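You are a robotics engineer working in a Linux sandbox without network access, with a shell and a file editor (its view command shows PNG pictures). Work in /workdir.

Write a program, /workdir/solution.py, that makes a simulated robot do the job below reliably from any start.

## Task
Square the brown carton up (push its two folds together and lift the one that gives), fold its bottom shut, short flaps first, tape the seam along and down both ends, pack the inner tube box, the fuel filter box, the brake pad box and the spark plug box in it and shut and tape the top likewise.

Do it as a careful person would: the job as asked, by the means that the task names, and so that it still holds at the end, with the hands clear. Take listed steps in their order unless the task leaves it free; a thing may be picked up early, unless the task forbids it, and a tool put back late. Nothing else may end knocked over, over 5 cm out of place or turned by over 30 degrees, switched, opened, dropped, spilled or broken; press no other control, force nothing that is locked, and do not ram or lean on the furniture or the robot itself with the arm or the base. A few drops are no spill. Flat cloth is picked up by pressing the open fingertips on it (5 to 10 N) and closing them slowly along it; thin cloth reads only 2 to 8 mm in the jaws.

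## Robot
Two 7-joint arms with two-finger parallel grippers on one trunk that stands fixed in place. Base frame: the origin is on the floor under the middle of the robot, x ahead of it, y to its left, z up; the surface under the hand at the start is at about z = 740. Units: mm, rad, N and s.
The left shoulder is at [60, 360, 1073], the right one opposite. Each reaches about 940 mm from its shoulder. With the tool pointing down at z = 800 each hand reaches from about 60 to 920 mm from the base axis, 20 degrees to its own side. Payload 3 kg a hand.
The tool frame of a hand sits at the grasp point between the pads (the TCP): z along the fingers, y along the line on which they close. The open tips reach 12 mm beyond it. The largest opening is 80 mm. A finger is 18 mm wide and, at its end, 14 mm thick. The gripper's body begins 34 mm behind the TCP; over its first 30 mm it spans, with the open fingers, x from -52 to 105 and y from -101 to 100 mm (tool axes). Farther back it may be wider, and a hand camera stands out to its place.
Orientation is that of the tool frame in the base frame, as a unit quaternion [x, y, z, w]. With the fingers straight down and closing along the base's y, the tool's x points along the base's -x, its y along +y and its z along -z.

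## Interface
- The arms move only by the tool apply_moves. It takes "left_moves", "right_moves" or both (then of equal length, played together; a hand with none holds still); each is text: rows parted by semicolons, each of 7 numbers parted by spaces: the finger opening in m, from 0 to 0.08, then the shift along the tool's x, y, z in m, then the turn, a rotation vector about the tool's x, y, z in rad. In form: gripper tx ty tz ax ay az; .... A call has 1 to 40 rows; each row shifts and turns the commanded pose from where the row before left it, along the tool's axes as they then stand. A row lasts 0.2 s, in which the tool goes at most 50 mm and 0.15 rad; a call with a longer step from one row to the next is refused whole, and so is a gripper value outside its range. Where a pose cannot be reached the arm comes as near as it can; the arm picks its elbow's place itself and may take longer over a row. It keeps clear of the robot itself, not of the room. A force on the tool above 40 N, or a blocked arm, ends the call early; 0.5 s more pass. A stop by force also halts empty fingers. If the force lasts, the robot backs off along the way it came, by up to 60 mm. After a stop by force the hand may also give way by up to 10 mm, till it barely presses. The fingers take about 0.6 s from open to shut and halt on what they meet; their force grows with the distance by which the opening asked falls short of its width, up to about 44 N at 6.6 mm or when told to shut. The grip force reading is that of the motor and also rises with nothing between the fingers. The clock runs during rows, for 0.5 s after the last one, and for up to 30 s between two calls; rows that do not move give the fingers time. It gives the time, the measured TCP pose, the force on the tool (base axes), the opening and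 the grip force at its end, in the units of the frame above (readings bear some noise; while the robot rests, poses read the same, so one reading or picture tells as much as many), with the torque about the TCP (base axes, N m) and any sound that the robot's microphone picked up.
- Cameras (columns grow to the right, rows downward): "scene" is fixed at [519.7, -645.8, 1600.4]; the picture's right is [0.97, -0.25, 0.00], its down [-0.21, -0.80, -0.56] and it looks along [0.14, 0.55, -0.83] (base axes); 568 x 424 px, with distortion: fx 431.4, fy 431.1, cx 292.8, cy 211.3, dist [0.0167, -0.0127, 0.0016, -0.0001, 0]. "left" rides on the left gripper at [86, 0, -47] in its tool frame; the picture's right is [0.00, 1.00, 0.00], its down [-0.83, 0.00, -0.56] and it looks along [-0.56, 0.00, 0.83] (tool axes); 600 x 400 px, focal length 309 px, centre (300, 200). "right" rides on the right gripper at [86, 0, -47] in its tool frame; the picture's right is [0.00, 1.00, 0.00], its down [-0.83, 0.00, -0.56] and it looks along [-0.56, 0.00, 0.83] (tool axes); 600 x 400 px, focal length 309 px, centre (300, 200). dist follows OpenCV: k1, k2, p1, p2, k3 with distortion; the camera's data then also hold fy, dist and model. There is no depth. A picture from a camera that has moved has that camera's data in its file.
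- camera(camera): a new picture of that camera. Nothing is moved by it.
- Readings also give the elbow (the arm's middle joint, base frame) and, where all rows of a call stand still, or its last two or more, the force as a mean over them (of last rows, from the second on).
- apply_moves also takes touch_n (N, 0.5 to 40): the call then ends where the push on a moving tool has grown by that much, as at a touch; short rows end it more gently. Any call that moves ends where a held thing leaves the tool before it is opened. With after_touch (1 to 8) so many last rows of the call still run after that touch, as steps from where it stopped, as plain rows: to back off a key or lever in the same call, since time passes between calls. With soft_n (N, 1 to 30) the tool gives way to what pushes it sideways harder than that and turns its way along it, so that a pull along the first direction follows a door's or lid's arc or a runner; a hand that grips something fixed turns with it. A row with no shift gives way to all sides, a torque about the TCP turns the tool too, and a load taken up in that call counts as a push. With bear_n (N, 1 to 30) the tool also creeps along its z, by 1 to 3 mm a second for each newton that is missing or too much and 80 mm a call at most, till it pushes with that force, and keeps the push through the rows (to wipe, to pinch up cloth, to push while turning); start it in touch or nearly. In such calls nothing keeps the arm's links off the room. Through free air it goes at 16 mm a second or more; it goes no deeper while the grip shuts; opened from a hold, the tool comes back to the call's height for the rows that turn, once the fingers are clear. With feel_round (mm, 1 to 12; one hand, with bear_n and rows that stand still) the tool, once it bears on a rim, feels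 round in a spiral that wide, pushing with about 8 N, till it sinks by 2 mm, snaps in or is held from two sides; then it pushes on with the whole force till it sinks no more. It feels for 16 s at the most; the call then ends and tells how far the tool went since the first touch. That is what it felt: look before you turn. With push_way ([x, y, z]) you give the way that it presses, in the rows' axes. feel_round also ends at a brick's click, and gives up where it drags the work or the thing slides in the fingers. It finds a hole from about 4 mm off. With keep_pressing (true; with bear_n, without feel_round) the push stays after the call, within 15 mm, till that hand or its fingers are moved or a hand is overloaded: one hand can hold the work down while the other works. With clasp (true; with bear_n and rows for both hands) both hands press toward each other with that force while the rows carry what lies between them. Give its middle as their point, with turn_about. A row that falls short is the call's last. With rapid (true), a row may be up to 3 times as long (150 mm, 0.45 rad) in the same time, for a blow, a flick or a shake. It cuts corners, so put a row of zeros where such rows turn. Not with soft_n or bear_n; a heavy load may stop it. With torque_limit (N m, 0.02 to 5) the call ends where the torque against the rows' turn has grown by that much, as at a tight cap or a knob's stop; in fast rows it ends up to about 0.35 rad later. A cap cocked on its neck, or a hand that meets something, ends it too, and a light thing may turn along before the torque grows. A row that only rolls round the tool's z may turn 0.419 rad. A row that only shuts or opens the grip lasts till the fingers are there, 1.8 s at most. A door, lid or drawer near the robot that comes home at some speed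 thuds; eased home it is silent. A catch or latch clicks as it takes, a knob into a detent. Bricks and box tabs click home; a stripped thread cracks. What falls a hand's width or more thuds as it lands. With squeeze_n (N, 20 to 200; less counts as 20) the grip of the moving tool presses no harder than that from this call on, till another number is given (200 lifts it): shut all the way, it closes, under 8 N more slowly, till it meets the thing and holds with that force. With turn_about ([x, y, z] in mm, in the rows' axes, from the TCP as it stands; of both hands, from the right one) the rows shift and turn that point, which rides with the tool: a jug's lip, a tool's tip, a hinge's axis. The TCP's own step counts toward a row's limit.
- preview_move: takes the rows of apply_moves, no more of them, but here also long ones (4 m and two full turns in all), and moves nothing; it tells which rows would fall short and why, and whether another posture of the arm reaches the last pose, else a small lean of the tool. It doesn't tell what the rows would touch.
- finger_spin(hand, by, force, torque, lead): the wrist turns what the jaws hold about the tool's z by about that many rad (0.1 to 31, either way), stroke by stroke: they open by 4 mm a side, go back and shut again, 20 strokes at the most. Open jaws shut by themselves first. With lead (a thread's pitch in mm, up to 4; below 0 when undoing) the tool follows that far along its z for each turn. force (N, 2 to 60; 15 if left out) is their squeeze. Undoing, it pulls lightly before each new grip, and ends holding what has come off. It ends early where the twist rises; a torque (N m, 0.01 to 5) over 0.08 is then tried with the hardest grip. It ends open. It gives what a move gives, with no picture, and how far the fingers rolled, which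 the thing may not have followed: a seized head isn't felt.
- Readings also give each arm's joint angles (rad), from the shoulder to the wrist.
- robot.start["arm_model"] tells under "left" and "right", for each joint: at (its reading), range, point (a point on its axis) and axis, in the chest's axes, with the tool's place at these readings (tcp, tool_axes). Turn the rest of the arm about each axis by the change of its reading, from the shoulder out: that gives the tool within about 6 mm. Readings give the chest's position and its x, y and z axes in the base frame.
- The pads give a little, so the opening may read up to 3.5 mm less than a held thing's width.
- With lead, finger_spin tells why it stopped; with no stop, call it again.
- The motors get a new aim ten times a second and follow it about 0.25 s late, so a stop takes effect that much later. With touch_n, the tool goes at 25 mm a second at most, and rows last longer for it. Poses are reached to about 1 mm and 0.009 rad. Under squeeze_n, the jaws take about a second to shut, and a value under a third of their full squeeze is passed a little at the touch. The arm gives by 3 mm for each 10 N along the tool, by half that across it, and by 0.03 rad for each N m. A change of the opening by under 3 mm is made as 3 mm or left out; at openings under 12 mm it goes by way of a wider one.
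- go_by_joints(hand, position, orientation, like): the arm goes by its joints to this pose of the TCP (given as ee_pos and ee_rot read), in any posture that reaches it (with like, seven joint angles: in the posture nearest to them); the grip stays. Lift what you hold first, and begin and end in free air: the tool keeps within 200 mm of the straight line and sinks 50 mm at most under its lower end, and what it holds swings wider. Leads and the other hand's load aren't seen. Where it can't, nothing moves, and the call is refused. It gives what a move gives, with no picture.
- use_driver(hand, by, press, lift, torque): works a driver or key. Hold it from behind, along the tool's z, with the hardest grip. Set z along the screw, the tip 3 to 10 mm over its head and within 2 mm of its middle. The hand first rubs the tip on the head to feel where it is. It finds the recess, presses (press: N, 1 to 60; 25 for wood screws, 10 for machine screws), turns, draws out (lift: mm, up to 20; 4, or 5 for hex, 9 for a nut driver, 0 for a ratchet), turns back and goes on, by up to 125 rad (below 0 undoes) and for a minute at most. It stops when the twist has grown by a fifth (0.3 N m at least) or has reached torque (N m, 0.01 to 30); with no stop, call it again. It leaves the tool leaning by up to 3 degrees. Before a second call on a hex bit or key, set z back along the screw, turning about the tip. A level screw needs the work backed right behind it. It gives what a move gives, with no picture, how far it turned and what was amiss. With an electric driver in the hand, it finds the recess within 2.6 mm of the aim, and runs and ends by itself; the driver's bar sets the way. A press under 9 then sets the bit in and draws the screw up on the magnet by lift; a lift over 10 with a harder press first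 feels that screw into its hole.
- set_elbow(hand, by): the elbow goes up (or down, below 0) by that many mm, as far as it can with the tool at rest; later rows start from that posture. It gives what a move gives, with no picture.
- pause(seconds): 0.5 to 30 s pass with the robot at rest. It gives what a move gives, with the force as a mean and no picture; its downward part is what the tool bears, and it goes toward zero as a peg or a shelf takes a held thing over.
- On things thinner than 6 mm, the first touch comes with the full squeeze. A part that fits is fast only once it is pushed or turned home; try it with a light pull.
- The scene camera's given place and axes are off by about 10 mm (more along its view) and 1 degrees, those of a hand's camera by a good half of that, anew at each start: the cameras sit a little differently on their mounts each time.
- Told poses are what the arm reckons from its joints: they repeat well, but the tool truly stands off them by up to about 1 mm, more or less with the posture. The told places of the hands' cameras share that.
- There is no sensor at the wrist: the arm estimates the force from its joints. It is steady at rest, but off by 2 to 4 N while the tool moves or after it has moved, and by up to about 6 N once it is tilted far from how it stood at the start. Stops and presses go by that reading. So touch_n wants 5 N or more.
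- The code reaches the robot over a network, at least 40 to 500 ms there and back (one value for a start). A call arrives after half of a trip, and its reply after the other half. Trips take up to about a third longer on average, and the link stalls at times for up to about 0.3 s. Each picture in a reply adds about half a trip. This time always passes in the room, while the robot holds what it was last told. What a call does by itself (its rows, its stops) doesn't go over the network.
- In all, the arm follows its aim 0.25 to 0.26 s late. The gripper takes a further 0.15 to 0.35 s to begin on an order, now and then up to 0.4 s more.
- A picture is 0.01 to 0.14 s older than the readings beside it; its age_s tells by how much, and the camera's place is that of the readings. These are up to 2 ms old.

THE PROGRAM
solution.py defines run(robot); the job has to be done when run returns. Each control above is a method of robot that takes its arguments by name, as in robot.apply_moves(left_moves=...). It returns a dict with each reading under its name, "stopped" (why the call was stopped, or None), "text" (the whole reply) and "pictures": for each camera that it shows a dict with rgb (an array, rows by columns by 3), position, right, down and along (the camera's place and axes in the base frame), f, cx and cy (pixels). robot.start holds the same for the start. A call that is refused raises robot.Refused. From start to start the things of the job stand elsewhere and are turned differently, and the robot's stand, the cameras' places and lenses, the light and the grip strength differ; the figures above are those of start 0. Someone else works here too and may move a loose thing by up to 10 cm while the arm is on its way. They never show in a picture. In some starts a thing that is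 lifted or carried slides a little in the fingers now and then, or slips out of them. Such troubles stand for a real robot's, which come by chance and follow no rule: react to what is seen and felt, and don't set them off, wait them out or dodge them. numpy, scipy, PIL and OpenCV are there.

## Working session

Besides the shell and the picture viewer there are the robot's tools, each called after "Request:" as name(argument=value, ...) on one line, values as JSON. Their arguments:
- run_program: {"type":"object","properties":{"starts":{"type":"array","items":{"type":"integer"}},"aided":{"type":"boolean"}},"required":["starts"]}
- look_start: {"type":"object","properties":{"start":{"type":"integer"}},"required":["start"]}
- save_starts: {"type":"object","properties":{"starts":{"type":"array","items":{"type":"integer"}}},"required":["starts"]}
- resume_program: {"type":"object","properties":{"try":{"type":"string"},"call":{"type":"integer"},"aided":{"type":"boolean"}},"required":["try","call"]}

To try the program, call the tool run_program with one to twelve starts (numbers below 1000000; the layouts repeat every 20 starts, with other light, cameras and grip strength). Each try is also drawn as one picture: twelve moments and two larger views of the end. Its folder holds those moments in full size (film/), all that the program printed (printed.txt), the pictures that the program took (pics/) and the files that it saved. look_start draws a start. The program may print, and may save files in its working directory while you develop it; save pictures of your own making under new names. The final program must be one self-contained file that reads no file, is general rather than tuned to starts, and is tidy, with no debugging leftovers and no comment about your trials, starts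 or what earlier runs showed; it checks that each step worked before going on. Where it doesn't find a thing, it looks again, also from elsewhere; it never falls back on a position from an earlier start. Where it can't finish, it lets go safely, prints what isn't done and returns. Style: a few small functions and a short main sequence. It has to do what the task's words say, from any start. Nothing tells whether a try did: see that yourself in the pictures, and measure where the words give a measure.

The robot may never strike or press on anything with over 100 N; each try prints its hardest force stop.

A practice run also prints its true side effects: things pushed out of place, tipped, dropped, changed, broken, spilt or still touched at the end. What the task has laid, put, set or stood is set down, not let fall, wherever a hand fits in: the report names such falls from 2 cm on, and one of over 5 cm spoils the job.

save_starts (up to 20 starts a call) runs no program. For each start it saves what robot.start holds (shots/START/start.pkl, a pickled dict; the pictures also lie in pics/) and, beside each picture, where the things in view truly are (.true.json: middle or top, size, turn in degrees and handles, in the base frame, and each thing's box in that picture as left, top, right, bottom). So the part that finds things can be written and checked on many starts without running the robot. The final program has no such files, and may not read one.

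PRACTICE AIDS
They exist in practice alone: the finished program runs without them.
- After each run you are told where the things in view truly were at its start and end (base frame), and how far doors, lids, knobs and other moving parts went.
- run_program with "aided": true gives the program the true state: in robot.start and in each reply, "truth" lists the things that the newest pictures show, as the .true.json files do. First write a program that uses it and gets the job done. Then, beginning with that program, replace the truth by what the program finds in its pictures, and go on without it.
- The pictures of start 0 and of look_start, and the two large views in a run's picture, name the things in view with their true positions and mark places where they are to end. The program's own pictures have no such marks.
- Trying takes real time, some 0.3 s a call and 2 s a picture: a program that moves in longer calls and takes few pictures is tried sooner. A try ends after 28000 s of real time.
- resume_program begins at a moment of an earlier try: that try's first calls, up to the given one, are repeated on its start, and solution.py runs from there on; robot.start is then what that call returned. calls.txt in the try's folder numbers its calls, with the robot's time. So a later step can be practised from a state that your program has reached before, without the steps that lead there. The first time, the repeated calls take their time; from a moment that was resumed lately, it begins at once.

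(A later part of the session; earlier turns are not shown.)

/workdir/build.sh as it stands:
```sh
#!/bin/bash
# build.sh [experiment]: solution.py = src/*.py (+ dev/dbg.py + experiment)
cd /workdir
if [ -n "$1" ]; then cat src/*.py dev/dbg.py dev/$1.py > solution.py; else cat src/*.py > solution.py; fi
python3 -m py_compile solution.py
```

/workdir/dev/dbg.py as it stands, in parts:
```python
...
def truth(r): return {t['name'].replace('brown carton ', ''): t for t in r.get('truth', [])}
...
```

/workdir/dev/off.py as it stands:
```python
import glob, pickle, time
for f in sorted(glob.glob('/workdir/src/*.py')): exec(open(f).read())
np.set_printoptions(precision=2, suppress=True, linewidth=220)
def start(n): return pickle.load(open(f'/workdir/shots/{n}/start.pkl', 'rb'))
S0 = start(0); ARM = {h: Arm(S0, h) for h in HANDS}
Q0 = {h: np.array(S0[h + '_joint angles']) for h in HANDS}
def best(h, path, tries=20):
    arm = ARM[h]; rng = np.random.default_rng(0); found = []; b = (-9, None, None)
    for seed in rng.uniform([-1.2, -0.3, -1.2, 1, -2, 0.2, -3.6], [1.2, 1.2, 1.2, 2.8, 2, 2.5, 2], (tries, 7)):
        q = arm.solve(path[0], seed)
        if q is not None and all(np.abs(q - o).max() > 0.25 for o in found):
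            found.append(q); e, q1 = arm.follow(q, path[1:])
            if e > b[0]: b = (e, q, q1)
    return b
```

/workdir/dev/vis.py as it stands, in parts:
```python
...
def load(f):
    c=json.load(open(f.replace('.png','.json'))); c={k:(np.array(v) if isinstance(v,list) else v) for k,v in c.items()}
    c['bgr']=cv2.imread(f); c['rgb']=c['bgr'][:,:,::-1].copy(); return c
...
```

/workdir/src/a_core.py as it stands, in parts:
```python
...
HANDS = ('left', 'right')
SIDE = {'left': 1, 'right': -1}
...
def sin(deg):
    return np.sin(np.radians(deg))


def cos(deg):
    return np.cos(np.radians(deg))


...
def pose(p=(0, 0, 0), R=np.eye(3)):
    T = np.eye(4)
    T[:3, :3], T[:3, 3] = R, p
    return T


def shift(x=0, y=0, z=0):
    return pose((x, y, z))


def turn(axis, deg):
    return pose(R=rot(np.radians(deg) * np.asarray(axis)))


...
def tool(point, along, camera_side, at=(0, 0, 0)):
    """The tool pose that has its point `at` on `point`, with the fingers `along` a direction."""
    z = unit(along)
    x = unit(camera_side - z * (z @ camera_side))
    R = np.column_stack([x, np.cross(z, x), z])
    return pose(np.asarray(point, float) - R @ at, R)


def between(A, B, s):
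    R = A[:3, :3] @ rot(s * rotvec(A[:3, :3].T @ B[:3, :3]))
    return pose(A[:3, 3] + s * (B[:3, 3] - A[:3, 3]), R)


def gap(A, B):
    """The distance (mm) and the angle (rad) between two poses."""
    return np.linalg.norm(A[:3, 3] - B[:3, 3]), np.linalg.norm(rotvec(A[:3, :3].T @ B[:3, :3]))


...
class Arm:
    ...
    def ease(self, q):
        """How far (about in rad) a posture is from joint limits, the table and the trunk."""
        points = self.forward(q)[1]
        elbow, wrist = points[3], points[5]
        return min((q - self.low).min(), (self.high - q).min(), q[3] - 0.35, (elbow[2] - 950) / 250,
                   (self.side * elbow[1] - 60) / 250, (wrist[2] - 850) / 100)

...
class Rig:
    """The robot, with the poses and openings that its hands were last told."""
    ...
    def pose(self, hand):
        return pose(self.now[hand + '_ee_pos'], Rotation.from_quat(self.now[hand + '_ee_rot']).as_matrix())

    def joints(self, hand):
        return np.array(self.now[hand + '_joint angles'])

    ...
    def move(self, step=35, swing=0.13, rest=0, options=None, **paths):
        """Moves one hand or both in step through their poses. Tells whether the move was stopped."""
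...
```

```bash
cd /workdir; mkdir -p old; cp src/c_steps.py old/c_steps.py; cp src/a_core.py old/a_core.py; rm src/c_steps.py; cat > src/c_poses.py <<'EOF'


# ---------------------------------------------------------------- hand poses on the carton
# The carton's frame lies on the table under its middle: x along its long side, away from the robot, y to the left.

TABLE = 740.0
LONG, SHORT, FLAP, CARD = 210.0, 150.0, 76.0, 3.5
HINGE = {'bottom': 187.0, 'top': 112.5}     # the height of the long flaps' hinges with that side up
SAFE = TABLE + 290

# A quarter turn away from the robot: the middle's height before and after, the spot to hold and the hands' lean.
FLIPS = {'stand': (108.5, 130.5, (0, 35), -58), 'tip': (130.5, 108.5, (-30, 20), -58), 'right': (108.5, 59, (-30, 55), -75)}

# A finger's way round a flap: the flap's angle, the distance from the hinge and the finger's outward lean.
SHORT_ARC = ((-15, 58, 15), (0, 58, 15), (20, 56, 15), (40, 52, 15), (60, 48, 15), (90, 42, 15), (120, 42, 12))
LONG_ARC = ((-15, 58, 20), (0, 58, 20), (20, 56, 20), (40, 52, 25), (60, 48, 30), (75, 46, 30), (88, 46, 30))
SPREAD_ARC = ((-70, 90, 30), (-74, 64, 30), (-56, 58, 30), (-35, 58, 25))


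def together(steps):
    return {h: [s[h] for s in steps] for h in HANDS}


def fold_poses(edge, left, right, leans=(0, 0), press=0.0):
    """Both hands with the sides of their fingers on the two folds. `edge` is the frame of the crease that rests
    on the table; the long wall rises from it to the left by the angle `left`, the short one by `right`."""
    skin = CARD * sin((left + right) / 2) - press
    folds = (0, LONG * cos(left) + skin, 4 + LONG * sin(left)), (0, -SHORT * cos(right) - skin, 4 + SHORT * sin(right))
    return {h: edge @ tool(fold, (0, -SIDE[h] * sin(lean), -cos(lean)), SIDE[h] * Y, at=(-9, 0, 8))
            for h, fold, lean in zip(HANDS, folds, leans)}


def opening_way(edge):
    """The hands' way while the carton opens past square, so that its creases set, and lies down on its short wall."""
    way = [fold_poses(edge, a / 2, a / 2, [np.clip(0.4 * a - 12, 0, 32)] * 2, max(0, 14 - a / 2.5))
           for a in (12, 20, 30, 45, 60, 75, 90, 105, 120, 128, 133)]
    return way + [fold_poses(edge, left, right, (32, lean)) for left, right, lean in ((60, 55, 32), (62, 36, 28), (65, 24, 20), (68, 16, 20))]


def flip_poses(flip, here, there, angle, lift, squeeze):
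    """Both hands with their fingertips on the long walls, `angle` degrees into a quarter turn from here to there."""
    before, after, (x, z), lean = FLIPS[flip]
    middle = between(here, there, angle / 90) @ shift(z=before * cos(angle) + after * sin(angle) + lift) @ turn(Y, angle)
    top = X * sin(lean) + Z * cos(lean)
    return {h: middle @ tool((x, s * (SHORT / 2 + CARD - squeeze), z), -s * Y * cos(14) - top * sin(14), top, at=(9, 0, 12))
            for h, s in SIDE.items()}


def flip_way(flip, here, there):
    return [flip_poses(flip, here, there, angle, 12, 4) for angle in range(0, 91, 10)] + [flip_poses(flip, here, there, 90, 1, 4)]


def flap_pose(hinge, out, camera_side, angle, radius, lean, finger=0.0):
    """A fingertip (at the tool's y = `finger`) on the outside of a flap that is folded by `angle`."""
    along, face = Z * cos(angle) - out * sin(angle), out * cos(angle) + Z * sin(angle)
    T = tool(hinge + radius * along, -Z * cos(lean) - out * sin(lean), camera_side, at=(0, finger, 5))
    return pose(face * (CARD + np.abs(face @ T[:3, :3]) @ (9, 7, 7))) @ T


def short_flap_poses(rim, *arc):
    """The left hand's inner finger on the near short flap and the right one's on the far one. `rim` is the
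    carton's frame at the height of the long flaps' hinges."""
    return {h: rim @ flap_pose(-s * X * LONG / 2 - Z * CARD, -s * X, s * (Y * cos(15) - X * sin(15)), *arc, finger=-47)
            for h, s in SIDE.items()}


def long_flap_pose(rim, hand, *arc):
    s = SIDE[hand]
    return rim @ flap_pose(np.array([12 - 23 * s, s * SHORT / 2, 0]), s * Y, s * Y, *arc)


def short_hold(rim, z):
    """The left hand with a finger on each short flap, clear of the right long flap's way."""
    return rim @ tool((0, 45, z), -Z, Y, at=(0, 0, 12))


def end_hold(rim, z):
    """The left hand with a finger on each long flap, at their near end."""
    return rim @ shift(-80, 0, CARD + z) @ turn(Y, -25) @ tool((0, 0, 0), -Z, -X, at=(9, 0, 12))


def side_hold(rim, z):
    """The left hand with a finger on the left long flap, clear of the tape's way."""
    return rim @ shift(z=z) @ flap_pose(np.array([20, SHORT / 2, 0]), Y, -X, 90, 17, 42, finger=-47)


def spread_poses(rim, angle, up=0):
    """Both hands on the insides of the long flaps, which are bent outward by `angle`."""
    lean = 15 if angle < 30 else 5
    return {h: rim @ tool((0, s * (SHORT / 2 + 58 * sin(angle)), 58 * cos(angle) + up), -Z * cos(lean) - s * Y * sin(lean), s * Y, at=(9, 0, 12))
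            for h, s in SIDE.items()}


# The tape gun's frame lies in its middle: x from the handle to the roller, z up as it lies on the table.
ROLLER = np.array([141.5, -48, 0])
GUN_GRIP = shift(-42, -17, -2) @ turn(Y, -17) @ tool((0, 0, 0), -Z, -X)


def roller_pose(rim, x, z, lean, grip=GUN_GRIP):
    """The right hand with the gun's roller at (x, z) across the seam and the handle leaning towards the robot."""
    return rim @ shift(x, 0, z) @ turn(Y, -lean) @ pose(R=np.column_stack([-Z, X, -Y])) @ pose(-ROLLER) @ grip
EOF
cat > dev/k5.py <<'EOF'
exec(open('/workdir/dev/off.py').read())
import sys
def ops(C):
    o={}
    for n in FLIPS:
        o[n]=together(flip_way(n,C,C)[::3])
    for side in HINGE:
        rim=C@shift(z=HINGE[side])
        o['sh'+side[0]]=together([short_flap_poses(rim,*a) for a in SHORT_ARC[::3]]); o['sh'+side[0]]['left']+= [short_hold(rim,60),short_hold(rim,0)]
        for h in HANDS: o['sh'+side[0]][h]+=[long_flap_pose(rim,h,*a) for a in LONG_ARC[::3]]
        o['tp'+side[0]]={'left':[end_hold(rim,60),end_hold(rim,0),side_hold(rim,60),side_hold(rim,0)],
          'right':[roller_pose(rim,*a) for a in ((150,-58,4),(120,15,4),(-105,15,2),(-120,15,50),(-120,-58,50),(-140,-58,38))]}
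    return o
yaw=float(sys.argv[1])
for x in (440,520,600):
  for y in (-100,-200,-300):
    C=pose((x,y,TABLE))@turn(Z,yaw)
    print(yaw,x,y,' '.join('%s %s'%(n,'/'.join('%4.2f'%max(-1,best(h,p[h],14)[0]) for h in HANDS)) for n,p in ops(C).items()),flush=True)
EOF
python3 - <<'EOF'
exec(open('/workdir/dev/off.py').read())
old={}; exec(open('/workdir/old/a_core.py').read(),old); exec(open('/workdir/old/c_steps.py').read(),old)
I=np.eye(4)
for h,s in SIDE.items(): print(short_flap_poses(I,40,52,15)[h][:3,3], old['flap_pose'](np.array([-s * 105, 0, -3.5]), -s * X, s * (Y * cos(15) - X * sin(15)), 40,52,15)[:3,3])
print(side_hold(I,0)[:3,3], old['flap_pose'](np.array([20, 75, 0]), Y, -X, 90, 17, 42)[:3,3])
EOF
(python3 dev/k5.py 0 > v/m0.txt; python3 dev/k5.py 30 > v/m30.txt) & (python3 dev/k5.py 15 > v/m15.txt; python3 dev/k5.py 45 > v/m45.txt); wait; cat v/m0.txt v/m15.txt v/m30.txt v/m45.txt
```

```text
[-39.96  11.78  62.21] [-126.97  -11.78   37.9 ]
[ 39.96 -11.78  62.21] [126.97  11.78  37.9 ]
[ 20.    96.27 -14.35] [ 20.    96.27 -14.35]
0.0 440 -100 stand 0.57/0.38 tip 0.47/0.28 right 0.44/0.27 shb 0.59/0.48 tpb 0.54/-1.00 sht 0.55/0.48 tpt 0.43/-1.00
0.0 440 -200 stand 0.47/0.43 tip 0.42/0.35 right 0.48/0.33 shb 0.70/0.45 tpb 0.50/-1.00 sht 0.64/0.45 tpt 0.34/-1.00
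0.0 440 -300 stand 0.45/0.58 tip 0.36/0.50 right 0.26/0.49 shb 0.42/0.46 tpb 0.35/0.03 sht 0.37/0.42 tpt 0.27/0.01
0.0 520 -100 stand 0.78/0.60 tip 0.67/0.51 right 0.65/0.49 shb 0.79/0.71 tpb 0.67/0.03 sht 0.78/0.70 tpt 0.50/0.02
0.0 520 -200 stand 0.73/0.65 tip 0.66/0.56 right 0.52/0.55 shb 0.68/0.70 tpb 0.43/-1.00 sht 0.64/0.66 tpt 0.39/-1.00
0.0 520 -300 stand 0.57/0.79 tip 0.50/0.70 right 0.52/0.68 shb 0.38/0.71 tpb 0.40/0.03 sht 0.34/0.70 tpt 0.32/-1.00
0.0 600 -100 stand 0.85/0.85 tip 0.84/0.75 right 0.76/0.74 shb 0.89/0.96 tpb 0.69/0.12 sht 0.76/0.94 tpt 0.56/0.11
0.0 600 -200 stand 0.78/0.90 tip 0.75/0.80 right 0.71/0.78 shb 0.63/0.94 tpb 0.57/-1.00 sht 0.61/0.93 tpt 0.47/0.00
0.0 600 -300 stand 0.65/0.91 tip 0.67/0.92 right 0.54/0.84 shb -1.00/0.99 tpb 0.33/0.12 sht -1.00/0.97 tpt 0.23/0.12
15.0 440 -100 stand 0.23/0.59 tip 0.15/0.50 right 0.06/0.48 shb 0.57/0.60 tpb 0.46/-1.00 sht 0.57/0.57 tpt 0.17/-1.00
15.0 440 -200 stand 0.09/0.67 tip -1.00/0.57 right -1.00/0.56 shb 0.65/0.54 tpb 0.32/0.00 sht 0.59/0.52 tpt 0.19/-0.01
15.0 440 -300 stand -1.00/0.80 tip -1.00/0.73 right -1.00/0.71 shb 0.37/0.50 tpb 0.14/0.08 sht 0.35/0.52 tpt 0.05/0.14
15.0 520 -100 stand 0.45/0.84 tip 0.30/0.74 right 0.26/0.72 shb 0.67/0.84 tpb 0.46/-1.00 sht 0.68/0.82 tpt 0.36/-1.00
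15.0 520 -200 stand 0.19/0.90 tip 0.13/0.81 right 0.07/0.79 shb 0.64/0.80 tpb 0.30/0.04 sht 0.59/0.79 tpt 0.20/0.08
15.0 520 -300 stand 0.07/0.96 tip 0.04/0.95 right 0.05/0.87 shb 0.33/0.76 tpb 0.19/0.23 sht 0.33/0.76 tpt 0.09/0.22
15.0 600 -100 stand 0.58/0.85 tip 0.42/0.88 right 0.42/0.74 shb 0.85/0.87 tpb 0.46/0.18 sht 0.82/0.93 tpt 0.31/0.18
15.0 600 -200 stand 0.39/0.81 tip 0.27/0.86 right 0.08/0.73 shb 0.58/1.08 tpb 0.35/0.25 sht 0.55/1.06 tpt 0.28/0.26
15.0 600 -300 stand 0.14/0.70 tip 0.09/0.78 right 0.08/0.65 shb -1.00/1.07 tpb -1.00/0.40 sht -1.00/1.05 tpt 0.14/0.40
30.0 440 -100 stand -1.00/0.82 tip -1.00/0.73 right -1.00/0.72 shb 0.54/0.71 tpb 0.07/0.02 sht 0.53/0.70 tpt -1.00/0.04
30.0 440 -200 stand -1.00/0.88 tip -1.00/0.79 right -1.00/0.79 shb 0.61/0.58 tpb 0.18/0.17 sht 0.57/0.58 tpt 0.02/0.17
30.0 440 -300 stand -1.00/0.98 tip -1.00/0.94 right -1.00/0.92 shb 0.21/0.52 tpb 0.08/0.35 sht 0.22/0.54 tpt 0.02/0.33
30.0 520 -100 stand -1.00/0.88 tip -1.00/0.93 right -1.00/0.80 shb 0.70/0.96 tpb 0.30/0.22 sht 0.70/0.94 tpt 0.05/0.25
30.0 520 -200 stand -1.00/0.85 tip -1.00/0.90 right -1.00/0.79 shb 0.59/0.86 tpb 0.21/0.34 sht 0.57/0.84 tpt 0.12/0.31
30.0 520 -300 stand -1.00/0.78 tip -1.00/0.86 right -1.00/0.73 shb 0.09/0.77 tpb -1.00/0.51 sht 0.14/0.77 tpt -1.00/0.53
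30.0 600 -100 stand 0.07/0.61 tip 0.05/0.68 right 0.05/0.51 shb 0.77/0.83 tpb 0.28/0.29 sht 0.74/0.89 tpt 0.25/0.33
30.0 600 -200 stand -1.00/0.57 tip -1.00/0.64 right -1.00/0.48 shb 0.51/1.05 tpb 0.24/0.51 sht 0.49/1.06 tpt 0.21/0.49
30.0 600 -300 stand -1.00/0.44 tip -1.00/0.51 right -1.00/0.29 shb -1.00/1.06 tpb -1.00/0.47 sht -1.00/1.03 tpt -1.00/0.46
45.0 440 -100 stand -1.00/0.94 tip -1.00/0.98 right -1.00/0.85 shb 0.44/0.76 tpb 0.04/0.29 sht 0.53/0.74 tpt -1.00/0.25
45.0 440 -200 stand -1.00/0.92 tip -1.00/0.99 right -1.00/0.86 shb 0.49/0.64 tpb 0.02/0.42 sht 0.46/0.59 tpt 0.01/0.40
45.0 440 -300 stand -1.00/0.90 tip -1.00/0.94 right 0.02/0.83 shb -1.00/0.55 tpb -1.00/0.62 sht 0.03/0.47 tpt -1.00/0.62
45.0 520 -100 stand -1.00/0.69 tip -1.00/0.75 right -1.00/0.60 shb 0.71/1.01 tpb 0.10/0.51 sht 0.67/0.97 tpt -0.02/0.50
45.0 520 -200 stand -1.00/0.68 tip -1.00/0.73 right -1.00/0.61 shb 0.43/0.86 tpb 0.09/0.64 sht 0.43/0.83 tpt 0.00/0.66
45.0 520 -300 stand -1.00/0.64 tip -1.00/0.69 right -1.00/0.56 shb -1.00/0.75 tpb -1.00/0.84 sht -1.00/0.76 tpt -1.00/0.83
45.0 600 -100 stand -1.00/-1.00 tip -1.00/-1.00 right -1.00/-1.00 shb 0.75/0.85 tpb 0.23/-1.00 sht 0.64/0.85 tpt 0.09/-1.00
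45.0 600 -200 stand -1.00/-1.00 tip -1.00/-1.00 right -1.00/-1.00 shb 0.30/1.06 tpb -1.00/-1.00 sht 0.33/1.02 tpt 0.11/-1.00
45.0 600 -300 stand -1.00/-1.00 tip -1.00/-1.00 right -1.00/-1.00 shb -1.00/1.04 tpb -1.00/-1.00 sht -1.00/1.02 tpt -1.00/-1.00
```

```bash
cd /workdir; sed -i 's/\*arc, finger=-47)/*arc, finger=47)/' src/c_poses.py; sed -i 's/0\.28/0.29/g' dev/v2.py; python3 dev/v2.py
```

```text
0  C(620,-280,0) inne(756,-29,101) fuel(791,84,-21) brak(574,94,46) spar(586,-43,57)
1  C(674,-189,31) inne(682,72,164) fuel(777,184,27) brak(548,164,-5) spar(489,73,83) blue(661,-525,30)
2  C(523,-140,-3) inne(639,152,21) fuel(365,144,107) brak(503,235,24) spar(467,138,-35) leaf(869,-82,-101)
3  C(577,-394,0) inne(779,-122,-40) fuel(542,-20,-177) brak(653,-117,27) spar(763,21,177)
4  C(607,-258,5) inne(624,131,-30) fuel(740,121,-82) brak(500,89,144) spar(480,-20,87)
5  inne(607,112,-155) fuel(492,211,97) brak(426,116,-5) spar(665,220,-109)
6  C(717,-188,3) inne(866,85,176) fuel(720,100,-127) brak(622,67,5) spar(524,110,-86)
7  C(570,-180,0) inne(735,93,92) fuel(600,110,-1) brak(640,206,-86) spar(414,139,104) leaf(939,-180,-90) blue(594,-486,10)
8  inne(816,94,85) fuel(615,119,-64) brak(497,138,109) spar(685,23,-12) blue(669,-520,22)
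9  C(614,-288,-22) inne(664,-17,33) fuel(734,89,160) brak(603,100,-180) spar(540,-21,-165) blue(708,-596,-13) leaf(910,-186,-97)
10  C(620,-280,0) inne(700,-20,-1) fuel(735,79,42) brak(497,11,-62) spar(633,127,-4)
11  C(636,-338,-1) inne(611,-56,-63) fuel(752,-12,-83) brak(481,16,33) spar(504,-85,-136)
12  C(628,-237,2) inne(749,35,157) fuel(789,131,7) brak(557,145,-106) spar(561,24,146) blue(673,-565,20)
13  C(634,-185,-14) inne(439,186,-142) fuel(673,94,19) brak(552,185,64) spar(451,54,-61) blue(630,-457,5)
14  C(660,-286,12) inne(742,-41,-15) fuel(592,31,165) brak(691,73,-71) spar(567,-56,-166)
15  C(486,-241,-2) inne(646,38,-24) fuel(334,-54,-93) brak(456,28,3) spar(322,76,-84) blue(490,-554,24)
16  C(623,-264,5) inne(651,13,-57) fuel(792,56,-23) brak(494,59,91) spar(462,-93,-87)
17  C(594,-278,-25) inne(744,17,-138) fuel(727,128,-89) brak(518,109,-81) spar(623,77,177) blue(677,-539,32)
18  C(591,-317,-18) inne(657,-48,0) fuel(575,88,-90) brak(457,29,-13) spar(536,-63,-166) blue(602,-591,-2)
19  C(449,-214,5) inne(587,81,37) fuel(709,84,158) brak(472,186,-71) spar(416,82,135)
```

View /workdir/v/a.png

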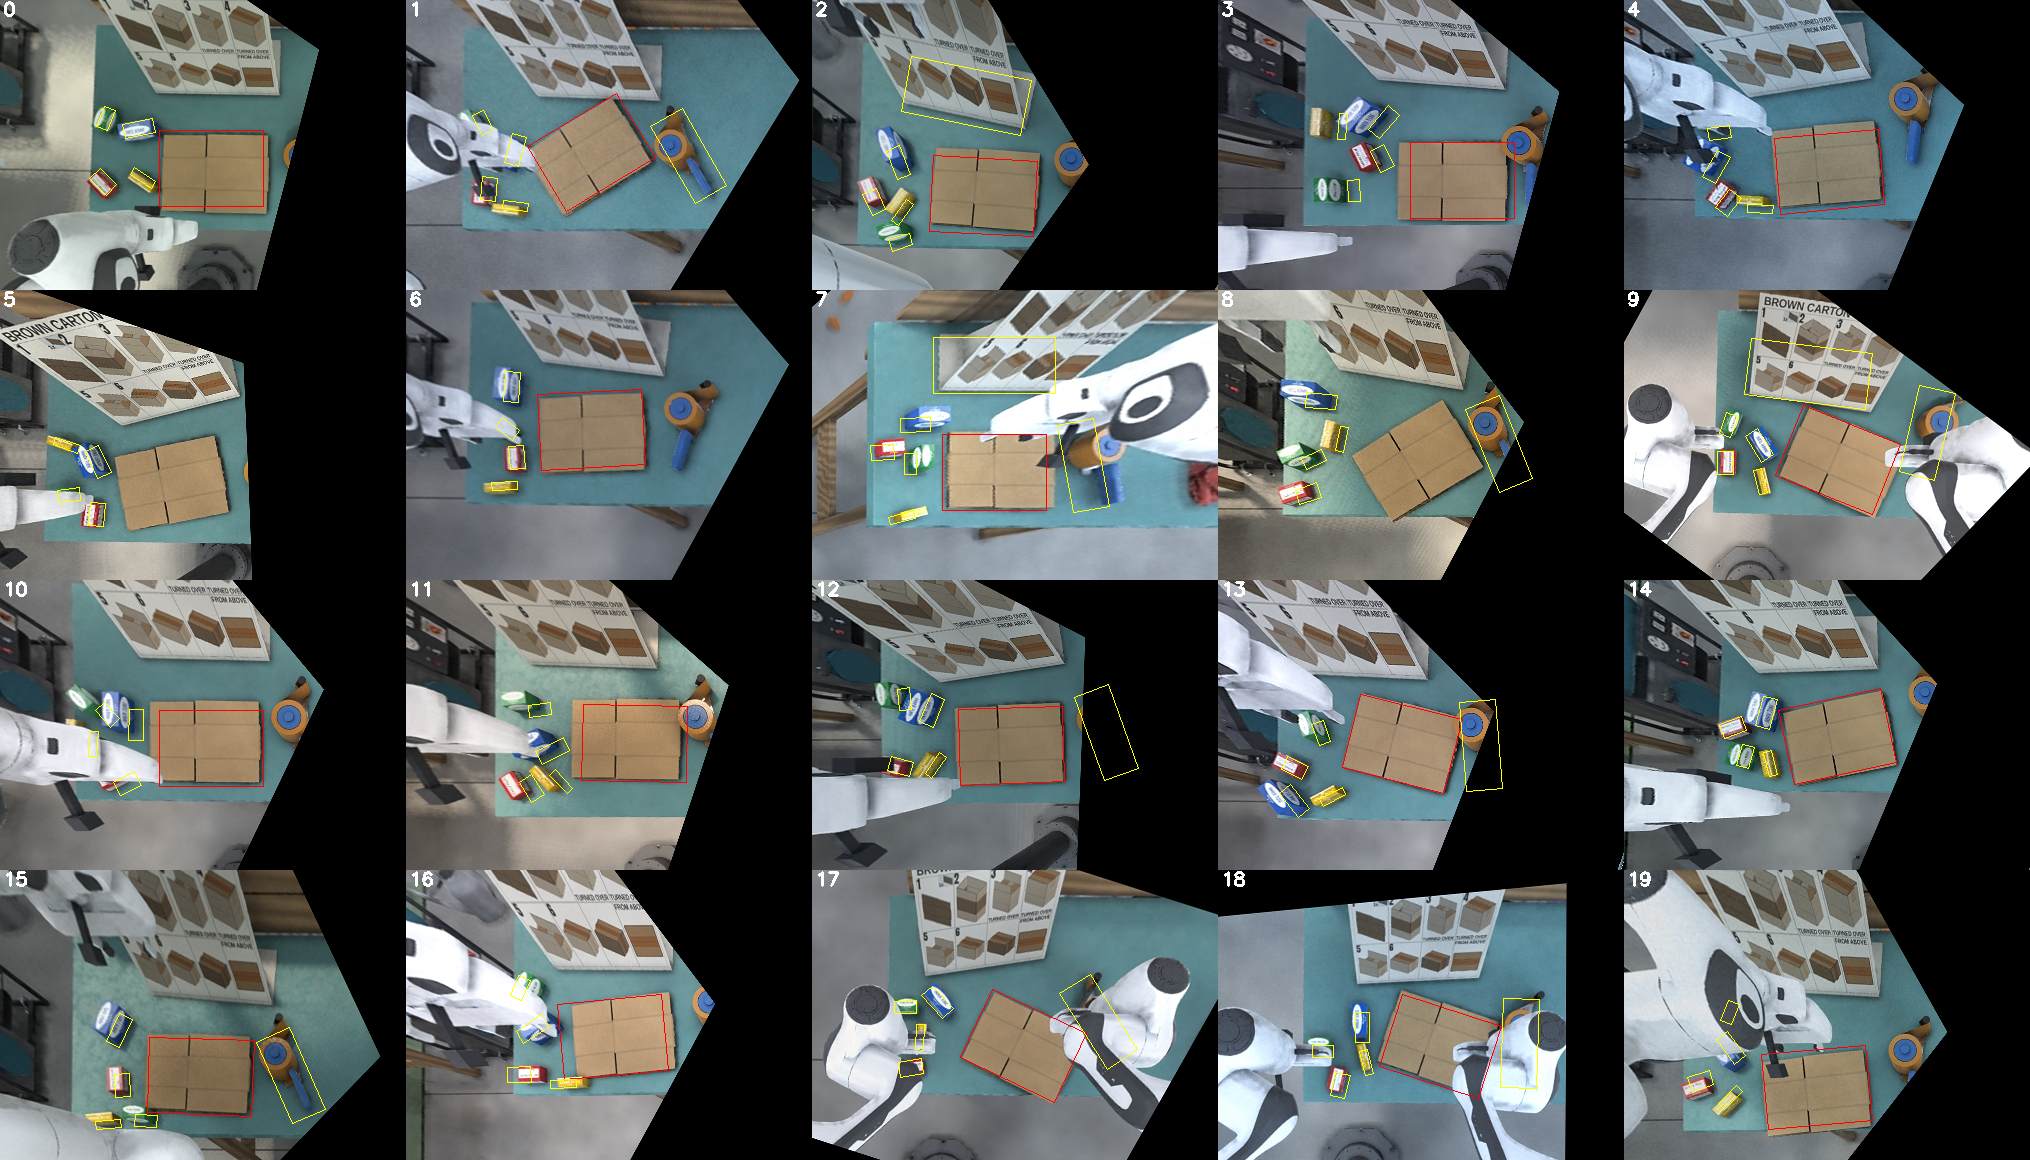

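```bash
cd /workdir; grep -h -A12 '"leaf' shots/2/pics/*.true.json | tr -d ' \n' | cut -c1-300; echo; cat > dev/k6.py <<'EOF'
exec(open('/workdir/dev/off.py').read())
import sys
def fp(flip, here, there, angle, rise, lean):
    before, after, (x, z), _ = FLIPS[flip]
    middle = between(here, there, angle / 90) @ shift(z=before * cos(angle) + after * sin(angle) + 12) @ turn(Y, angle)
    top = X * sin(lean) + Z * cos(lean)
    return middle @ tool((x, (SHORT / 2 + CARD), z), -Y * cos(rise) - top * sin(rise), top, at=(9, 0, 12))
x,y=[(520,-220),(585,-280)][int(sys.argv[1])]
def C(yaw): return pose((x,y,TABLE))@turn(Z,yaw)
for flip,y0,y1 in (('stand',0,20),('stand',-10,20),('tip',20,0),('tip',20,20),('right',0,20)):
  for rise in (14,5,0):
    out=[]
    for lean in (-85,-70,-58,-45,-30):
        e,q,q1=best('left',[fp(flip,C(y0),C(y1),a,rise,lean) for a in (0,30,60,90)],14); out.append('%5.2f'%max(e,-1))
        if lean==-58: qq=q,q1
    print(x,y,flip,y0,y1,'rise',rise,*out,*qq,flush=True)
EOF
python3 dev/k6.py 0 > v/m0.txt & python3 dev/k6.py 1 > v/m1.txt; wait; cat v/m0.txt v/m1.txt
```

```text
{"time_s":0.0,"things":[{"name":"browncarton","centre":[527.0,-66.0,742.0],"size":[210.0,111.0,4.0],"yaw":-93.0,"tilt":0,"foot_top_z":[740.0,743.0],"box":[51,56,92,156]},{"name":"innertubebox","centre":[639.0,152.0,762.0],"size":[105.0,50.0,44.0],"yaw":21.0,"tilt":0,"foot_top_z":[740.0,784.0],"box":

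520 -220 stand 0 20 rise 14  0.50  0.57  0.63  0.65  0.75 [ 0.28  0.61  0.4   2.05  2.23  0.93 -0.77] [0.09 0.68 0.61 2.04 2.2  0.75 0.74]
520 -220 stand 0 20 rise 5  0.53  0.53  0.59  0.50  0.57 [ 0.05  0.75  0.61  1.98  1.97  0.94 -0.75] [-0.13  0.85  0.83  2.05  2.28  0.79  0.47]
520 -220 stand 0 20 rise 0  0.54  0.51  0.46  0.41  0.45 [ 0.27  0.71  0.34  1.96  1.97  1.15 -0.66] [0.11 0.73 0.57 2.09 2.4  1.03 0.54]
520 -220 stand -10 20 rise 14  0.50  0.61  0.65  0.67  0.73 [ 0.27  0.67  0.37  1.94  1.95  0.98 -0.61] [0.15 0.65 0.55 2.04 2.21 0.78 0.77]
520 -220 stand -10 20 rise 5  0.57  0.53  0.51  0.49  0.53 [ 0.26  0.74  0.33  1.87  1.8   1.13 -0.54] [0.14 0.69 0.54 2.08 2.35 0.95 0.62]
520 -220 stand -10 20 rise 0  0.61  0.50  0.46  0.41  0.44 [ 0.26  0.79  0.32  1.81  1.73  1.22 -0.51] [0.12 0.72 0.55 2.09 2.41 1.04 0.55]
520 -220 tip 20 0 rise 14  0.00 -1.00 -1.00  0.00  0.06 None None
520 -220 tip 20 0 rise 5  0.24  0.27  0.18  0.19  0.30 [ 0.34  0.54  0.45  2.23  2.68  1.05 -1.04] [0.09 0.78 0.55 1.91 1.78 0.97 0.96]
520 -220 tip 20 0 rise 0  0.38  0.41  0.38  0.40  0.40 [-0.29  1.01  1.05  2.14  2.4   0.77 -1.42] [-0.41  1.33  1.2   1.91  1.35  0.45  0.86]
520 -220 tip 20 20 rise 14 -1.00 -1.00 -1.00  0.00  0.06 None None
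520 -220 tip 20 20 rise 5  0.24  0.27  0.18  0.19  0.27 [ 0.34  0.54  0.45  2.23  2.68  1.05 -1.04] [0.03 0.71 0.68 2.1  2.36 0.89 0.55]
520 -220 tip 20 20 rise 0  0.37  0.41  0.30  0.27  0.40 [ 0.3   0.58  0.46  2.21  2.56  1.1  -1.01] [0.02 0.74 0.68 2.12 2.41 0.99 0.48]
520 -220 right 0 20 rise 14  0.49  0.57  0.63  0.66  0.70 [-0.02  0.64  0.75  2.12  2.23  0.79 -0.91] [-0.19  1.02  0.91  1.92  2.03  0.53  0.56]
520 -220 right 0 20 rise 5  0.60  0.66  0.69  0.69  0.63 [-0.03  0.69  0.71  2.08  2.01  0.91 -0.8 ] [-0.15  1.    0.82  1.96  2.18  0.76  0.44]
520 -220 right 0 20 rise 0  0.62  0.59  0.64  0.46  0.53 [-0.02  0.72  0.69  2.05  1.91  0.98 -0.74] [-0.15  1.02  0.8   1.97  2.22  0.87  0.38]
585 -280 stand 0 20 rise 14  0.64  0.72  0.71  0.63  0.63 [ 0.32  0.82  0.44  1.69  2.12  0.77 -0.67] [0.16 0.9  0.66 1.68 2.04 0.57 0.86]
585 -280 stand 0 20 rise 5  0.62  0.64  0.62  0.59  0.56 [ 0.3   0.87  0.42  1.64  1.95  0.92 -0.57] [0.15 0.92 0.64 1.72 2.24 0.73 0.67]
585 -280 stand 0 20 rise 0  0.62  0.60  0.55  0.52  0.45 [ 0.29  0.91  0.41  1.6   1.87  1.01 -0.52] [0.14 0.94 0.65 1.73 2.31 0.82 0.58]
585 -280 stand -10 20 rise 14  0.64  0.75  0.72  0.64  0.56 [ 0.3   0.89  0.43  1.58  1.81  0.84 -0.46] [0.21 0.87 0.59 1.69 2.07 0.61 0.88]
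585 -280 stand -10 20 rise 5  0.61  0.63  0.62  0.60  0.56 [ 0.3   0.96  0.4   1.49  1.68  1.02 -0.38] [0.17 0.91 0.62 1.72 2.25 0.75 0.68]
585 -280 stand -10 20 rise 0  0.61  0.59  0.53  0.52  0.45 [ 0.32  1.    0.34  1.42  1.64  1.13 -0.34] [0.17 0.92 0.6  1.74 2.33 0.85 0.6 ]
585 -280 tip 20 0 rise 14 -1.00 -1.00  0.01  0.03  0.13 [ 0.3   0.73  0.57  1.88  2.86  0.76 -1.22] [0.02 1.09 0.83 1.53 1.19 0.65 1.36]
585 -280 tip 20 0 rise 5  0.27  0.26  0.22  0.35  0.26 [ 0.43  0.71  0.4   1.89  2.64  0.9  -0.98] [0.2  0.97 0.54 1.54 1.66 0.88 1.13]
585 -280 tip 20 0 rise 0  0.41  0.40  0.36  0.48  0.46 [ 0.33  0.76  0.49  1.87  2.5   0.93 -0.97] [0.15 1.01 0.6  1.56 1.73 0.9  1.04]
585 -280 tip 20 20 rise 14  0.01 -1.00  0.01  0.03  0.13 [ 0.3   0.73  0.57  1.88  2.86  0.76 -1.22] [-0.19  1.39  1.29  1.61  1.88  0.08  0.44]
585 -280 tip 20 20 rise 5  0.27  0.26  0.22  0.24  0.26 [ 0.43  0.71  0.4   1.89  2.64  0.9  -0.98] [0.1  0.92 0.72 1.75 2.26 0.7  0.61]
585 -280 tip 20 20 rise 0  0.41  0.40  0.36  0.32  0.33 [ 0.33  0.76  0.49  1.87  2.5   0.93 -0.97] [0.05 0.98 0.77 1.76 2.31 0.76 0.49]
585 -280 right 0 20 rise 14  0.59  0.65  0.66  0.64  0.63 [ 0.33  0.72  0.44  1.8   2.2   0.78 -0.7 ] [0.18 0.99 0.6  1.6  1.99 0.61 0.87]
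585 -280 right 0 20 rise 5  0.62  0.65  0.68  0.63  0.60 [ 0.32  0.77  0.41  1.76  2.02  0.93 -0.6 ] [0.19 1.01 0.57 1.63 2.19 0.77 0.69]
585 -280 right 0 20 rise 0  0.60  0.62  0.60  0.54  0.59 [ 0.31  0.81  0.4   1.73  1.94  1.02 -0.56] [0.18 1.04 0.58 1.64 2.26 0.86 0.61]
```

```bash
cd /workdir; cat > dev/k7.py <<'EOF'
exec(open('/workdir/dev/off.py').read())
import sys
def eh(rim,z,yaw,lean): return rim @ shift(-80, 0, CARD + z) @ turn(Z,yaw)@ turn(Y, -lean) @ tool((0, 0, 0), -Z, -X, at=(9, 0, 12))
def ops(C):
    o={}
    for side in ('top','bottom'):
        rim=C@shift(z=HINGE[side]); k=side[0]
        sh=together([short_flap_poses(rim,*a) for a in SHORT_ARC[::3]])
        o['shL'+k]='left',sh['left']+[short_hold(rim,60),short_hold(rim,0)]+[long_flap_pose(rim,'left',*a) for a in LONG_ARC[::3]]
        if k=='t':
          o['shR']='right',sh['right']+[long_flap_pose(rim,'right',*a) for a in SPREAD_ARC[:1]+LONG_ARC[::3]]
          o['e0']='left',[eh(rim,60,0,25),eh(rim,0,0,25)]
          o['e-20']='left',[eh(rim,60,-20,25),eh(rim,0,-20,25)]
          o['e+20']='left',[eh(rim,60,20,25),eh(rim,0,20,25)]
          o['sX']='left',[side_hold(rim,60),side_hold(rim,0)]
          o['sY']='left',[long_flap_pose(rim,'left',90,20,35)]*2
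          o['puL']='left',[C@tool((20,-22,z),-Z,-X) for z in (290,81)]
          o['puL+']='left',[C@tool((-20,-22,z),-Z,X) for z in (290,81)]
        o['gun'+k]='right',[roller_pose(rim,*a) for a in ((150,-58,4),(120,15,4),(-105,15,2),(-120,15,50),(-120,-58,50),(-140,-58,38))]
    return o
yaw=float(sys.argv[1])
for x in (500,550,600):
  for y in (-150,-225,-300):
    C=pose((x,y,TABLE))@turn(Z,yaw)
    print(yaw,x,y,' '.join('%s %5.2f'%(n,max(-1,best(h,p,16)[0])) for n,(h,p) in ops(C).items()),flush=True)
EOF
python3 dev/k7.py 15 > v/m0.txt & python3 dev/k7.py 24 > v/m1.txt; wait; cat v/m0.txt v/m1.txt
```

```text
15.0 500 -150 shLt  0.58 shR  0.71 e0  0.31 e-20  0.41 e+20  0.14 sX  0.64 sY  0.58 puL  0.52 puL+  0.66 gunt -1.00 shLb  0.65 gunb -1.00
15.0 500 -225 shLt  0.38 shR  0.71 e0  0.17 e-20  0.39 e+20  0.11 sX  0.56 sY  0.75 puL  0.47 puL+  0.39 gunt  0.04 shLb  0.48 gunb  0.03
15.0 500 -300 shLt  0.18 shR  0.73 e0  0.15 e-20  0.33 e+20  0.03 sX  0.44 sY  0.71 puL -1.00 puL+ -1.00 gunt  0.19 shLb  0.18 gunb  0.19
15.0 550 -150 shLt  0.59 shR  0.78 e0  0.27 e-20  0.44 e+20  0.21 sX  0.65 sY  0.64 puL  0.47 puL+  0.65 gunt  0.06 shLb  0.65 gunb  0.06
15.0 550 -225 shLt  0.44 shR  0.86 e0  0.24 e-20  0.45 e+20  0.14 sX  0.57 sY  0.73 puL -1.00 puL+  0.35 gunt  0.16 shLb  0.48 gunb  0.16
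15.0 550 -300 shLt  0.16 shR  0.90 e0  0.23 e-20  0.37 e+20 -1.00 sX  0.52 sY  0.72 puL -1.00 puL+ -1.00 gunt  0.28 shLb  0.16 gunb  0.30
15.0 600 -150 shLt  0.59 shR -1.00 e0  0.26 e-20  0.54 e+20  0.19 sX  0.67 sY  0.75 puL  0.37 puL+  0.59 gunt  0.19 shLb  0.64 gunb  0.20
15.0 600 -225 shLt  0.38 shR  0.53 e0  0.25 e-20  0.52 e+20  0.19 sX  0.64 sY  0.75 puL -1.00 puL+ -1.00 gunt  0.28 shLb  0.43 gunb  0.28
15.0 600 -300 shLt -1.00 shR  0.71 e0  0.14 e-20  0.31 e+20 -1.00 sX  0.62 sY  0.65 puL -1.00 puL+ -1.00 gunt  0.40 shLb -1.00 gunb  0.40
24.0 500 -150 shLt  0.58 shR  0.78 e0  0.26 e-20  0.31 e+20  0.11 sX  0.60 sY  0.57 puL  0.41 puL+  0.66 gunt  0.13 shLb  0.63 gunb  0.10
24.0 500 -225 shLt  0.29 shR  0.78 e0  0.20 e-20  0.29 e+20  0.07 sX  0.50 sY  0.57 puL  0.40 puL+  0.38 gunt  0.24 shLb  0.35 gunb  0.21
24.0 500 -300 shLt  0.02 shR  0.78 e0  0.10 e-20  0.25 e+20 -1.00 sX  0.31 sY  0.62 puL -1.00 puL+ -1.00 gunt  0.34 shLb -0.02 gunb  0.37
24.0 550 -150 shLt  0.59 shR  0.77 e0  0.22 e-20  0.40 e+20  0.16 sX  0.64 sY  0.55 puL  0.43 puL+  0.64 gunt  0.24 shLb  0.63 gunb  0.23
24.0 550 -225 shLt  0.32 shR  0.92 e0  0.19 e-20  0.38 e+20  0.03 sX  0.56 sY  0.67 puL -1.00 puL+  0.33 gunt  0.31 shLb  0.33 gunb  0.33
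24.0 550 -300 shLt -1.00 shR  0.94 e0  0.07 e-20  0.25 e+20 -1.00 sX  0.41 sY  0.67 puL -1.00 puL+ -1.00 gunt  0.47 shLb -1.00 gunb  0.46
24.0 600 -150 shLt  0.52 shR -1.00 e0  0.33 e-20  0.46 e+20  0.10 sX  0.66 sY  0.66 puL  0.40 puL+  0.58 gunt  0.35 shLb  0.58 gunb  0.37
24.0 600 -225 shLt  0.29 shR  0.58 e0  0.18 e-20  0.42 e+20  0.12 sX  0.57 sY  0.77 puL -1.00 puL+ -1.00 gunt  0.44 shLb  0.30 gunb  0.45
24.0 600 -300 shLt -1.00 shR  0.78 e0 -1.00 e-20  0.17 e+20 -1.00 sX  0.48 sY  0.68 puL -1.00 puL+ -1.00 gunt  0.58 shLb -1.00 gunb  0.58
```

```bash
cd /workdir; python3 - <<'EOF'
import json,glob
for n in range(20):
    th={}
    for f in glob.glob(f'shots/{n}/pics/*.true.json'):
        for t in json.load(open(f))['things']: th[t['name']]=t
    for k,t in th.items():
        if 'leaf' in k or 'gun' in k or not ('carton' in k or 'box' in k): print(n,{a:b for a,b in t.items() if a!='box'})
EOF
ls runs/0*_start7/pics/*right.png | head -20
```

```text
1 {'name': 'blue tape gun', 'centre': [661.0, -525.0, 769.0], 'size': [307.0, 125.0, 58.0], 'yaw': 30.0, 'tilt': 0, 'foot_top_z': [740.0, 798.0], 'handles': [[589.0, -587.0, 769.0]]}
2 {'name': 'leaflet', 'centre': [869.0, -82.0, 873.0], 'size': [420.0, 193.0, 265.0], 'yaw': -101.0, 'tilt': 0, 'foot_top_z': [740.0, 1005.0]}
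7 {'name': 'leaflet', 'centre': [939.0, -180.0, 873.0], 'size': [420.0, 193.0, 265.0], 'yaw': -90.0, 'tilt': 0, 'foot_top_z': [740.0, 1005.0]}
7 {'name': 'blue tape gun', 'centre': [594.0, -486.0, 769.0], 'size': [307.0, 125.0, 58.0], 'yaw': 10.0, 'tilt': 0, 'foot_top_z': [740.0, 798.0], 'handles': [[505.0, -519.0, 769.0]]}
8 {'name': 'blue tape gun', 'centre': [669.0, -520.0, 769.0], 'size': [307.0, 125.0, 58.0], 'yaw': 22.0, 'tilt': 0, 'foot_top_z': [740.0, 798.0], 'handles': [[588.0, -571.0, 769.0]]}
9 {'name': 'blue tape gun', 'centre': [708.0, -596.0, 769.0], 'size': [307.0, 125.0, 58.0], 'yaw': -13.0, 'tilt': 0, 'foot_top_z': [740.0, 798.0], 'handles': [[613.0, -592.0, 769.0]]}
9 {'name': 'leaflet', 'centre': [910.0, -186.0, 873.0], 'size': [420.0, 193.0, 265.0], 'yaw': -97.0, 'tilt': 0, 'foot_top_z': [740.0, 1005.0]}
12 {'name': 'blue tape gun', 'centre': [673.0, -565.0, 769.0], 'size': [307.0, 125.0, 58.0], 'yaw': 20.0, 'tilt': 0, 'foot_top_z': [740.0, 798.0], 'handles': [[592.0, -614.0, 769.0]]}
13 {'name': 'blue tape gun', 'centre': [630.0, -457.0, 769.0], 'size': [307.0, 125.0, 58.0], 'yaw': 5.0, 'tilt': 0, 'foot_top_z': [740.0, 798.0], 'handles': [[538.0, -482.0, 769.0]]}
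15 {'name': 'blue tape gun', 'centre': [490.0, -554.0, 769.0], 'size': [307.0, 125.0, 58.0], 'yaw': 24.0, 'tilt': 0, 'foot_top_z': [740.0, 798.0], 'handles': [[412.0, -608.0, 769.0]]}
17 {'name': 'blue tape gun', 'centre': [677.0, -539.0, 769.0], 'size': [307.0, 125.0, 58.0], 'yaw': 32.0, 'tilt': 0, 'foot_top_z': [740.0, 798.0], 'handles': [[606.0, -603.0, 769.0]]}
18 {'name': 'blue tape gun', 'centre': [602.0, -591.0, 769.0], 'size': [307.0, 125.0, 58.0], 'yaw': -2.0, 'tilt': 0, 'foot_top_z': [740.0, 798.0], 'handles': [[508.0, -605.0, 769.0]]}
runs/007_start7/pics/000_right.png
runs/008_start7/pics/000_right.png
runs/008_start7/pics/052_right.png
runs/009_start7/pics/000_right.png
runs/010_start7/pics/000_right.png
runs/012_start7/pics/000_right.png
runs/012_start7/pics/006_right.png
runs/012_start7/pics/019_right.png
runs/014_start7/pics/000_right.png
runs/015_start7/pics/012_right.png
runs/015_start7/pics/017_right.png
runs/015_start7/pics/022_right.png
runs/015_start7/pics/027_right.png
runs/020_start7/pics/000_right.png
runs/023_start7/pics/041_right.png
runs/024_start7/pics/053_right.png
runs/024_start7/pics/058_right.png
runs/025_start7/pics/060_right.png
```

```bash
cd /workdir
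cat > dev/e15.py <<'EOF'
import pickle
def survey_poses():
    return [{'left': tool((480, 0, TABLE + 380), (-sin(15), 0, -cos(15)), -X), 'right': tool((480, -400, TABLE + 380), (-sin(15), 0, -cos(15)), -X)},
            {'left': tool((600, 40, TABLE + 310), (0, sin(12), -cos(12)), Y), 'right': tool((600, -500, TABLE + 310), (0, -sin(12), -cos(12)), -Y)},
            {'left': tool((560, -60, TABLE + 190), -Z, Y - 0.5 * X), 'right': tool((560, -440, TABLE + 190), -Z, -Y - 0.5 * X)}]
def run(robot):
    rig = Rig(robot); out = []; T = truth(robot.start)
    for P in survey_poses():
        rig.move(48, **P); print(rig.now['stopped'], [gap(rig.pose(h), P[h]) for h in HANDS], [rig.arm[h].ease(rig.joints(h)) for h in HANDS])
        for h in HANDS:
            r = robot.camera(camera=h); T.update(truth(r))
            out.append(dict(r['pictures'][h], hand=h, tool=rig.pose(h), truth=truth(r)))
    pickle.dump({'pics': out, 'truth': T}, open('survey.pkl', 'wb'))
EOF
./build.sh e15
```

```text
(no output)
```

Request:
run_program(starts=[0], aided=true)

```text
start 0: the program ran to its end; ended at 8 s after 9 calls; force stops 0; side effects: none; picture: runs/054_start0/film.png
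truly, at the start (base frame, mm): brown carton middle [620.0, -205.0, 742.0], turned -90.0 degrees; inner tube box middle [756.0, -29.0, 762.0], turned 101.0 degrees; brown carton inside top [570.0, -205.0, 818.0], turned -90.0 degrees; fuel filter box middle [791.0, 84.0, 760.0], turned -21.0 degrees; brake pad box middle [574.0, 94.0, 751.0], turned 46.0 degrees; spark plug box middle [586.0, -43.0, 753.0], turned 57.0 degrees; brown carton front bottom flap middle [526.0, -205.0, 742.0], turned to 0.0 degrees (shut 90.0, open 0.0); brown carton left bottom flap middle [530.0, -175.0, 748.0], turned to 0.0 degrees (shut 90.0, open 0.0); brown carton back bottom flap middle [526.0, -355.0, 751.0], turned to 0.0 degrees (shut 90.0, open 0.0); brown carton right bottom flap middle [530.0, -385.0, 744.0], turned to -0.0 degrees (shut 90.0, open 0.0); brown carton left wall middle [620.0, -175.0, 748.0], turned to 2.0 degrees (shut 90.0, open 0.0); brown carton back wall middle [620.0, -355.0, 751.0], turned to 178.0 degrees (shut 90.0, open 0.0); brown carton right wall middle [620.0, -385.0, 744.0], turned to 2.0 degrees (shut 90.0, open 0.0); brown carton left top flap middle [710.0, -175.0, 748.0], turned to 0.0 degrees (shut 90.0, open 0.0); brown carton front top flap middle [714.0, -205.0, 742.0], turned to 0.0 degrees (shut 90.0, open 0.0); brown carton back top flap middle [714.0, -355.0, 751.0], turned to 0.0 degrees (shut 90.0, open 0.0)
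truly, at the end (base frame, mm): brown carton middle [620.0, -205.0, 742.0], turned -90.0 degrees; inner tube box middle [756.0, -29.0, 762.0], turned 101.0 degrees; brown carton inside top [570.0, -205.0, 818.0], turned -90.0 degrees; fuel filter box middle [791.0, 84.0, 760.0], turned -21.0 degrees; brake pad box middle [574.0, 94.0, 751.0], turned 46.0 degrees; spark plug box middle [586.0, -43.0, 753.0], turned 57.0 degrees; brown carton right bottom flap middle [530.0, -385.0, 744.0], turned to -0.0 degrees (shut 90.0, open 0.0); brown carton back bottom flap middle [526.0, -355.0, 751.0], turned to 0.0 degrees (shut 90.0, open 0.0); brown carton right wall middle [620.0, -385.0, 744.0], turned to 2.0 degrees (shut 90.0, open 0.0); brown carton back wall middle [620.0, -355.0, 751.0], turned to 178.0 degrees (shut 90.0, open 0.0); brown carton left bottom flap middle [530.0, -175.0, 748.0], turned to 0.0 degrees (shut 90.0, open 0.0); brown carton left wall middle [620.0, -175.0, 748.0], turned to 2.0 degrees (shut 90.0, open 0.0); blue tape gun middle [644.0, -586.0, 769.0], turned 10.0 degrees; brown carton front bottom flap middle [526.0, -205.0, 742.0], turned to 0.0 degrees (shut 90.0, open 0.0); brown carton right top flap middle [710.0, -385.0, 744.0], turned to -0.0 degrees (shut 90.0, open 0.0); brown carton back top flap middle [714.0, -355.0, 751.0], turned to 0.0 degrees (shut 90.0, open 0.0)
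truly, parts that move: brown carton front bottom flap turns from 90 (shut) to 0 (open) degrees: 0 at the start, 0 to 0 on the way, 0 at the end; brown carton left bottom flap turns from 90 (shut) to 0 (open) degrees: 0 at the start, 0 to 0 on the way, 0 at the end; brown carton back bottom flap turns from 90 (shut) to 0 (open) degrees: 0 at the start, 0 to 0 on the way, 0 at the end; brown carton right bottom flap turns from 90 (shut) to 0 (open) degrees: -0 at the start, -0 to -0 on the way, -0 at the end; brown carton left wall turns from 90 (shut) to 0 (open) degrees: 2 at the start, 2 to 2 on the way, 2 at the end; brown carton back wall turns from 90 (shut) to 0 (open) degrees: 178 at the start, 178 to 178 on the way, 178 at the end; brown carton right wall turns from 90 (shut) to 0 (open) degrees: 2 at the start, 2 to 2 on the way, 2 at the end; brown carton left top flap turns from 90 (shut) to 0 (open) degrees: 0 at the start, 0 to 0 on the way, 0 at the end
None [(np.float64(0.14142135623726126), np.float64(0.0074112040059307206)), (np.float64(0.2999999999999545), np.float64(0.001187729129688355))] [np.float64(0.9339289887351306), np.float64(0.8568699999999998)]
None [(np.float64(1.0198039027185102), np.float64(0.004217259875786122)), (np.float64(0.5000000000000454), np.float64(0.006803367402381293))] [np.float64(0.870591955728737), np.float64(0.9388700000000001)]
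None [(np.float64(0.7810249675906648), np.float64(0.004471079881890113)), (np.float64(0.616441400296918), np.float64(0.0062468928879048586))] [np.float64(0.7387350921192365), np.float64(0.66987)]
```

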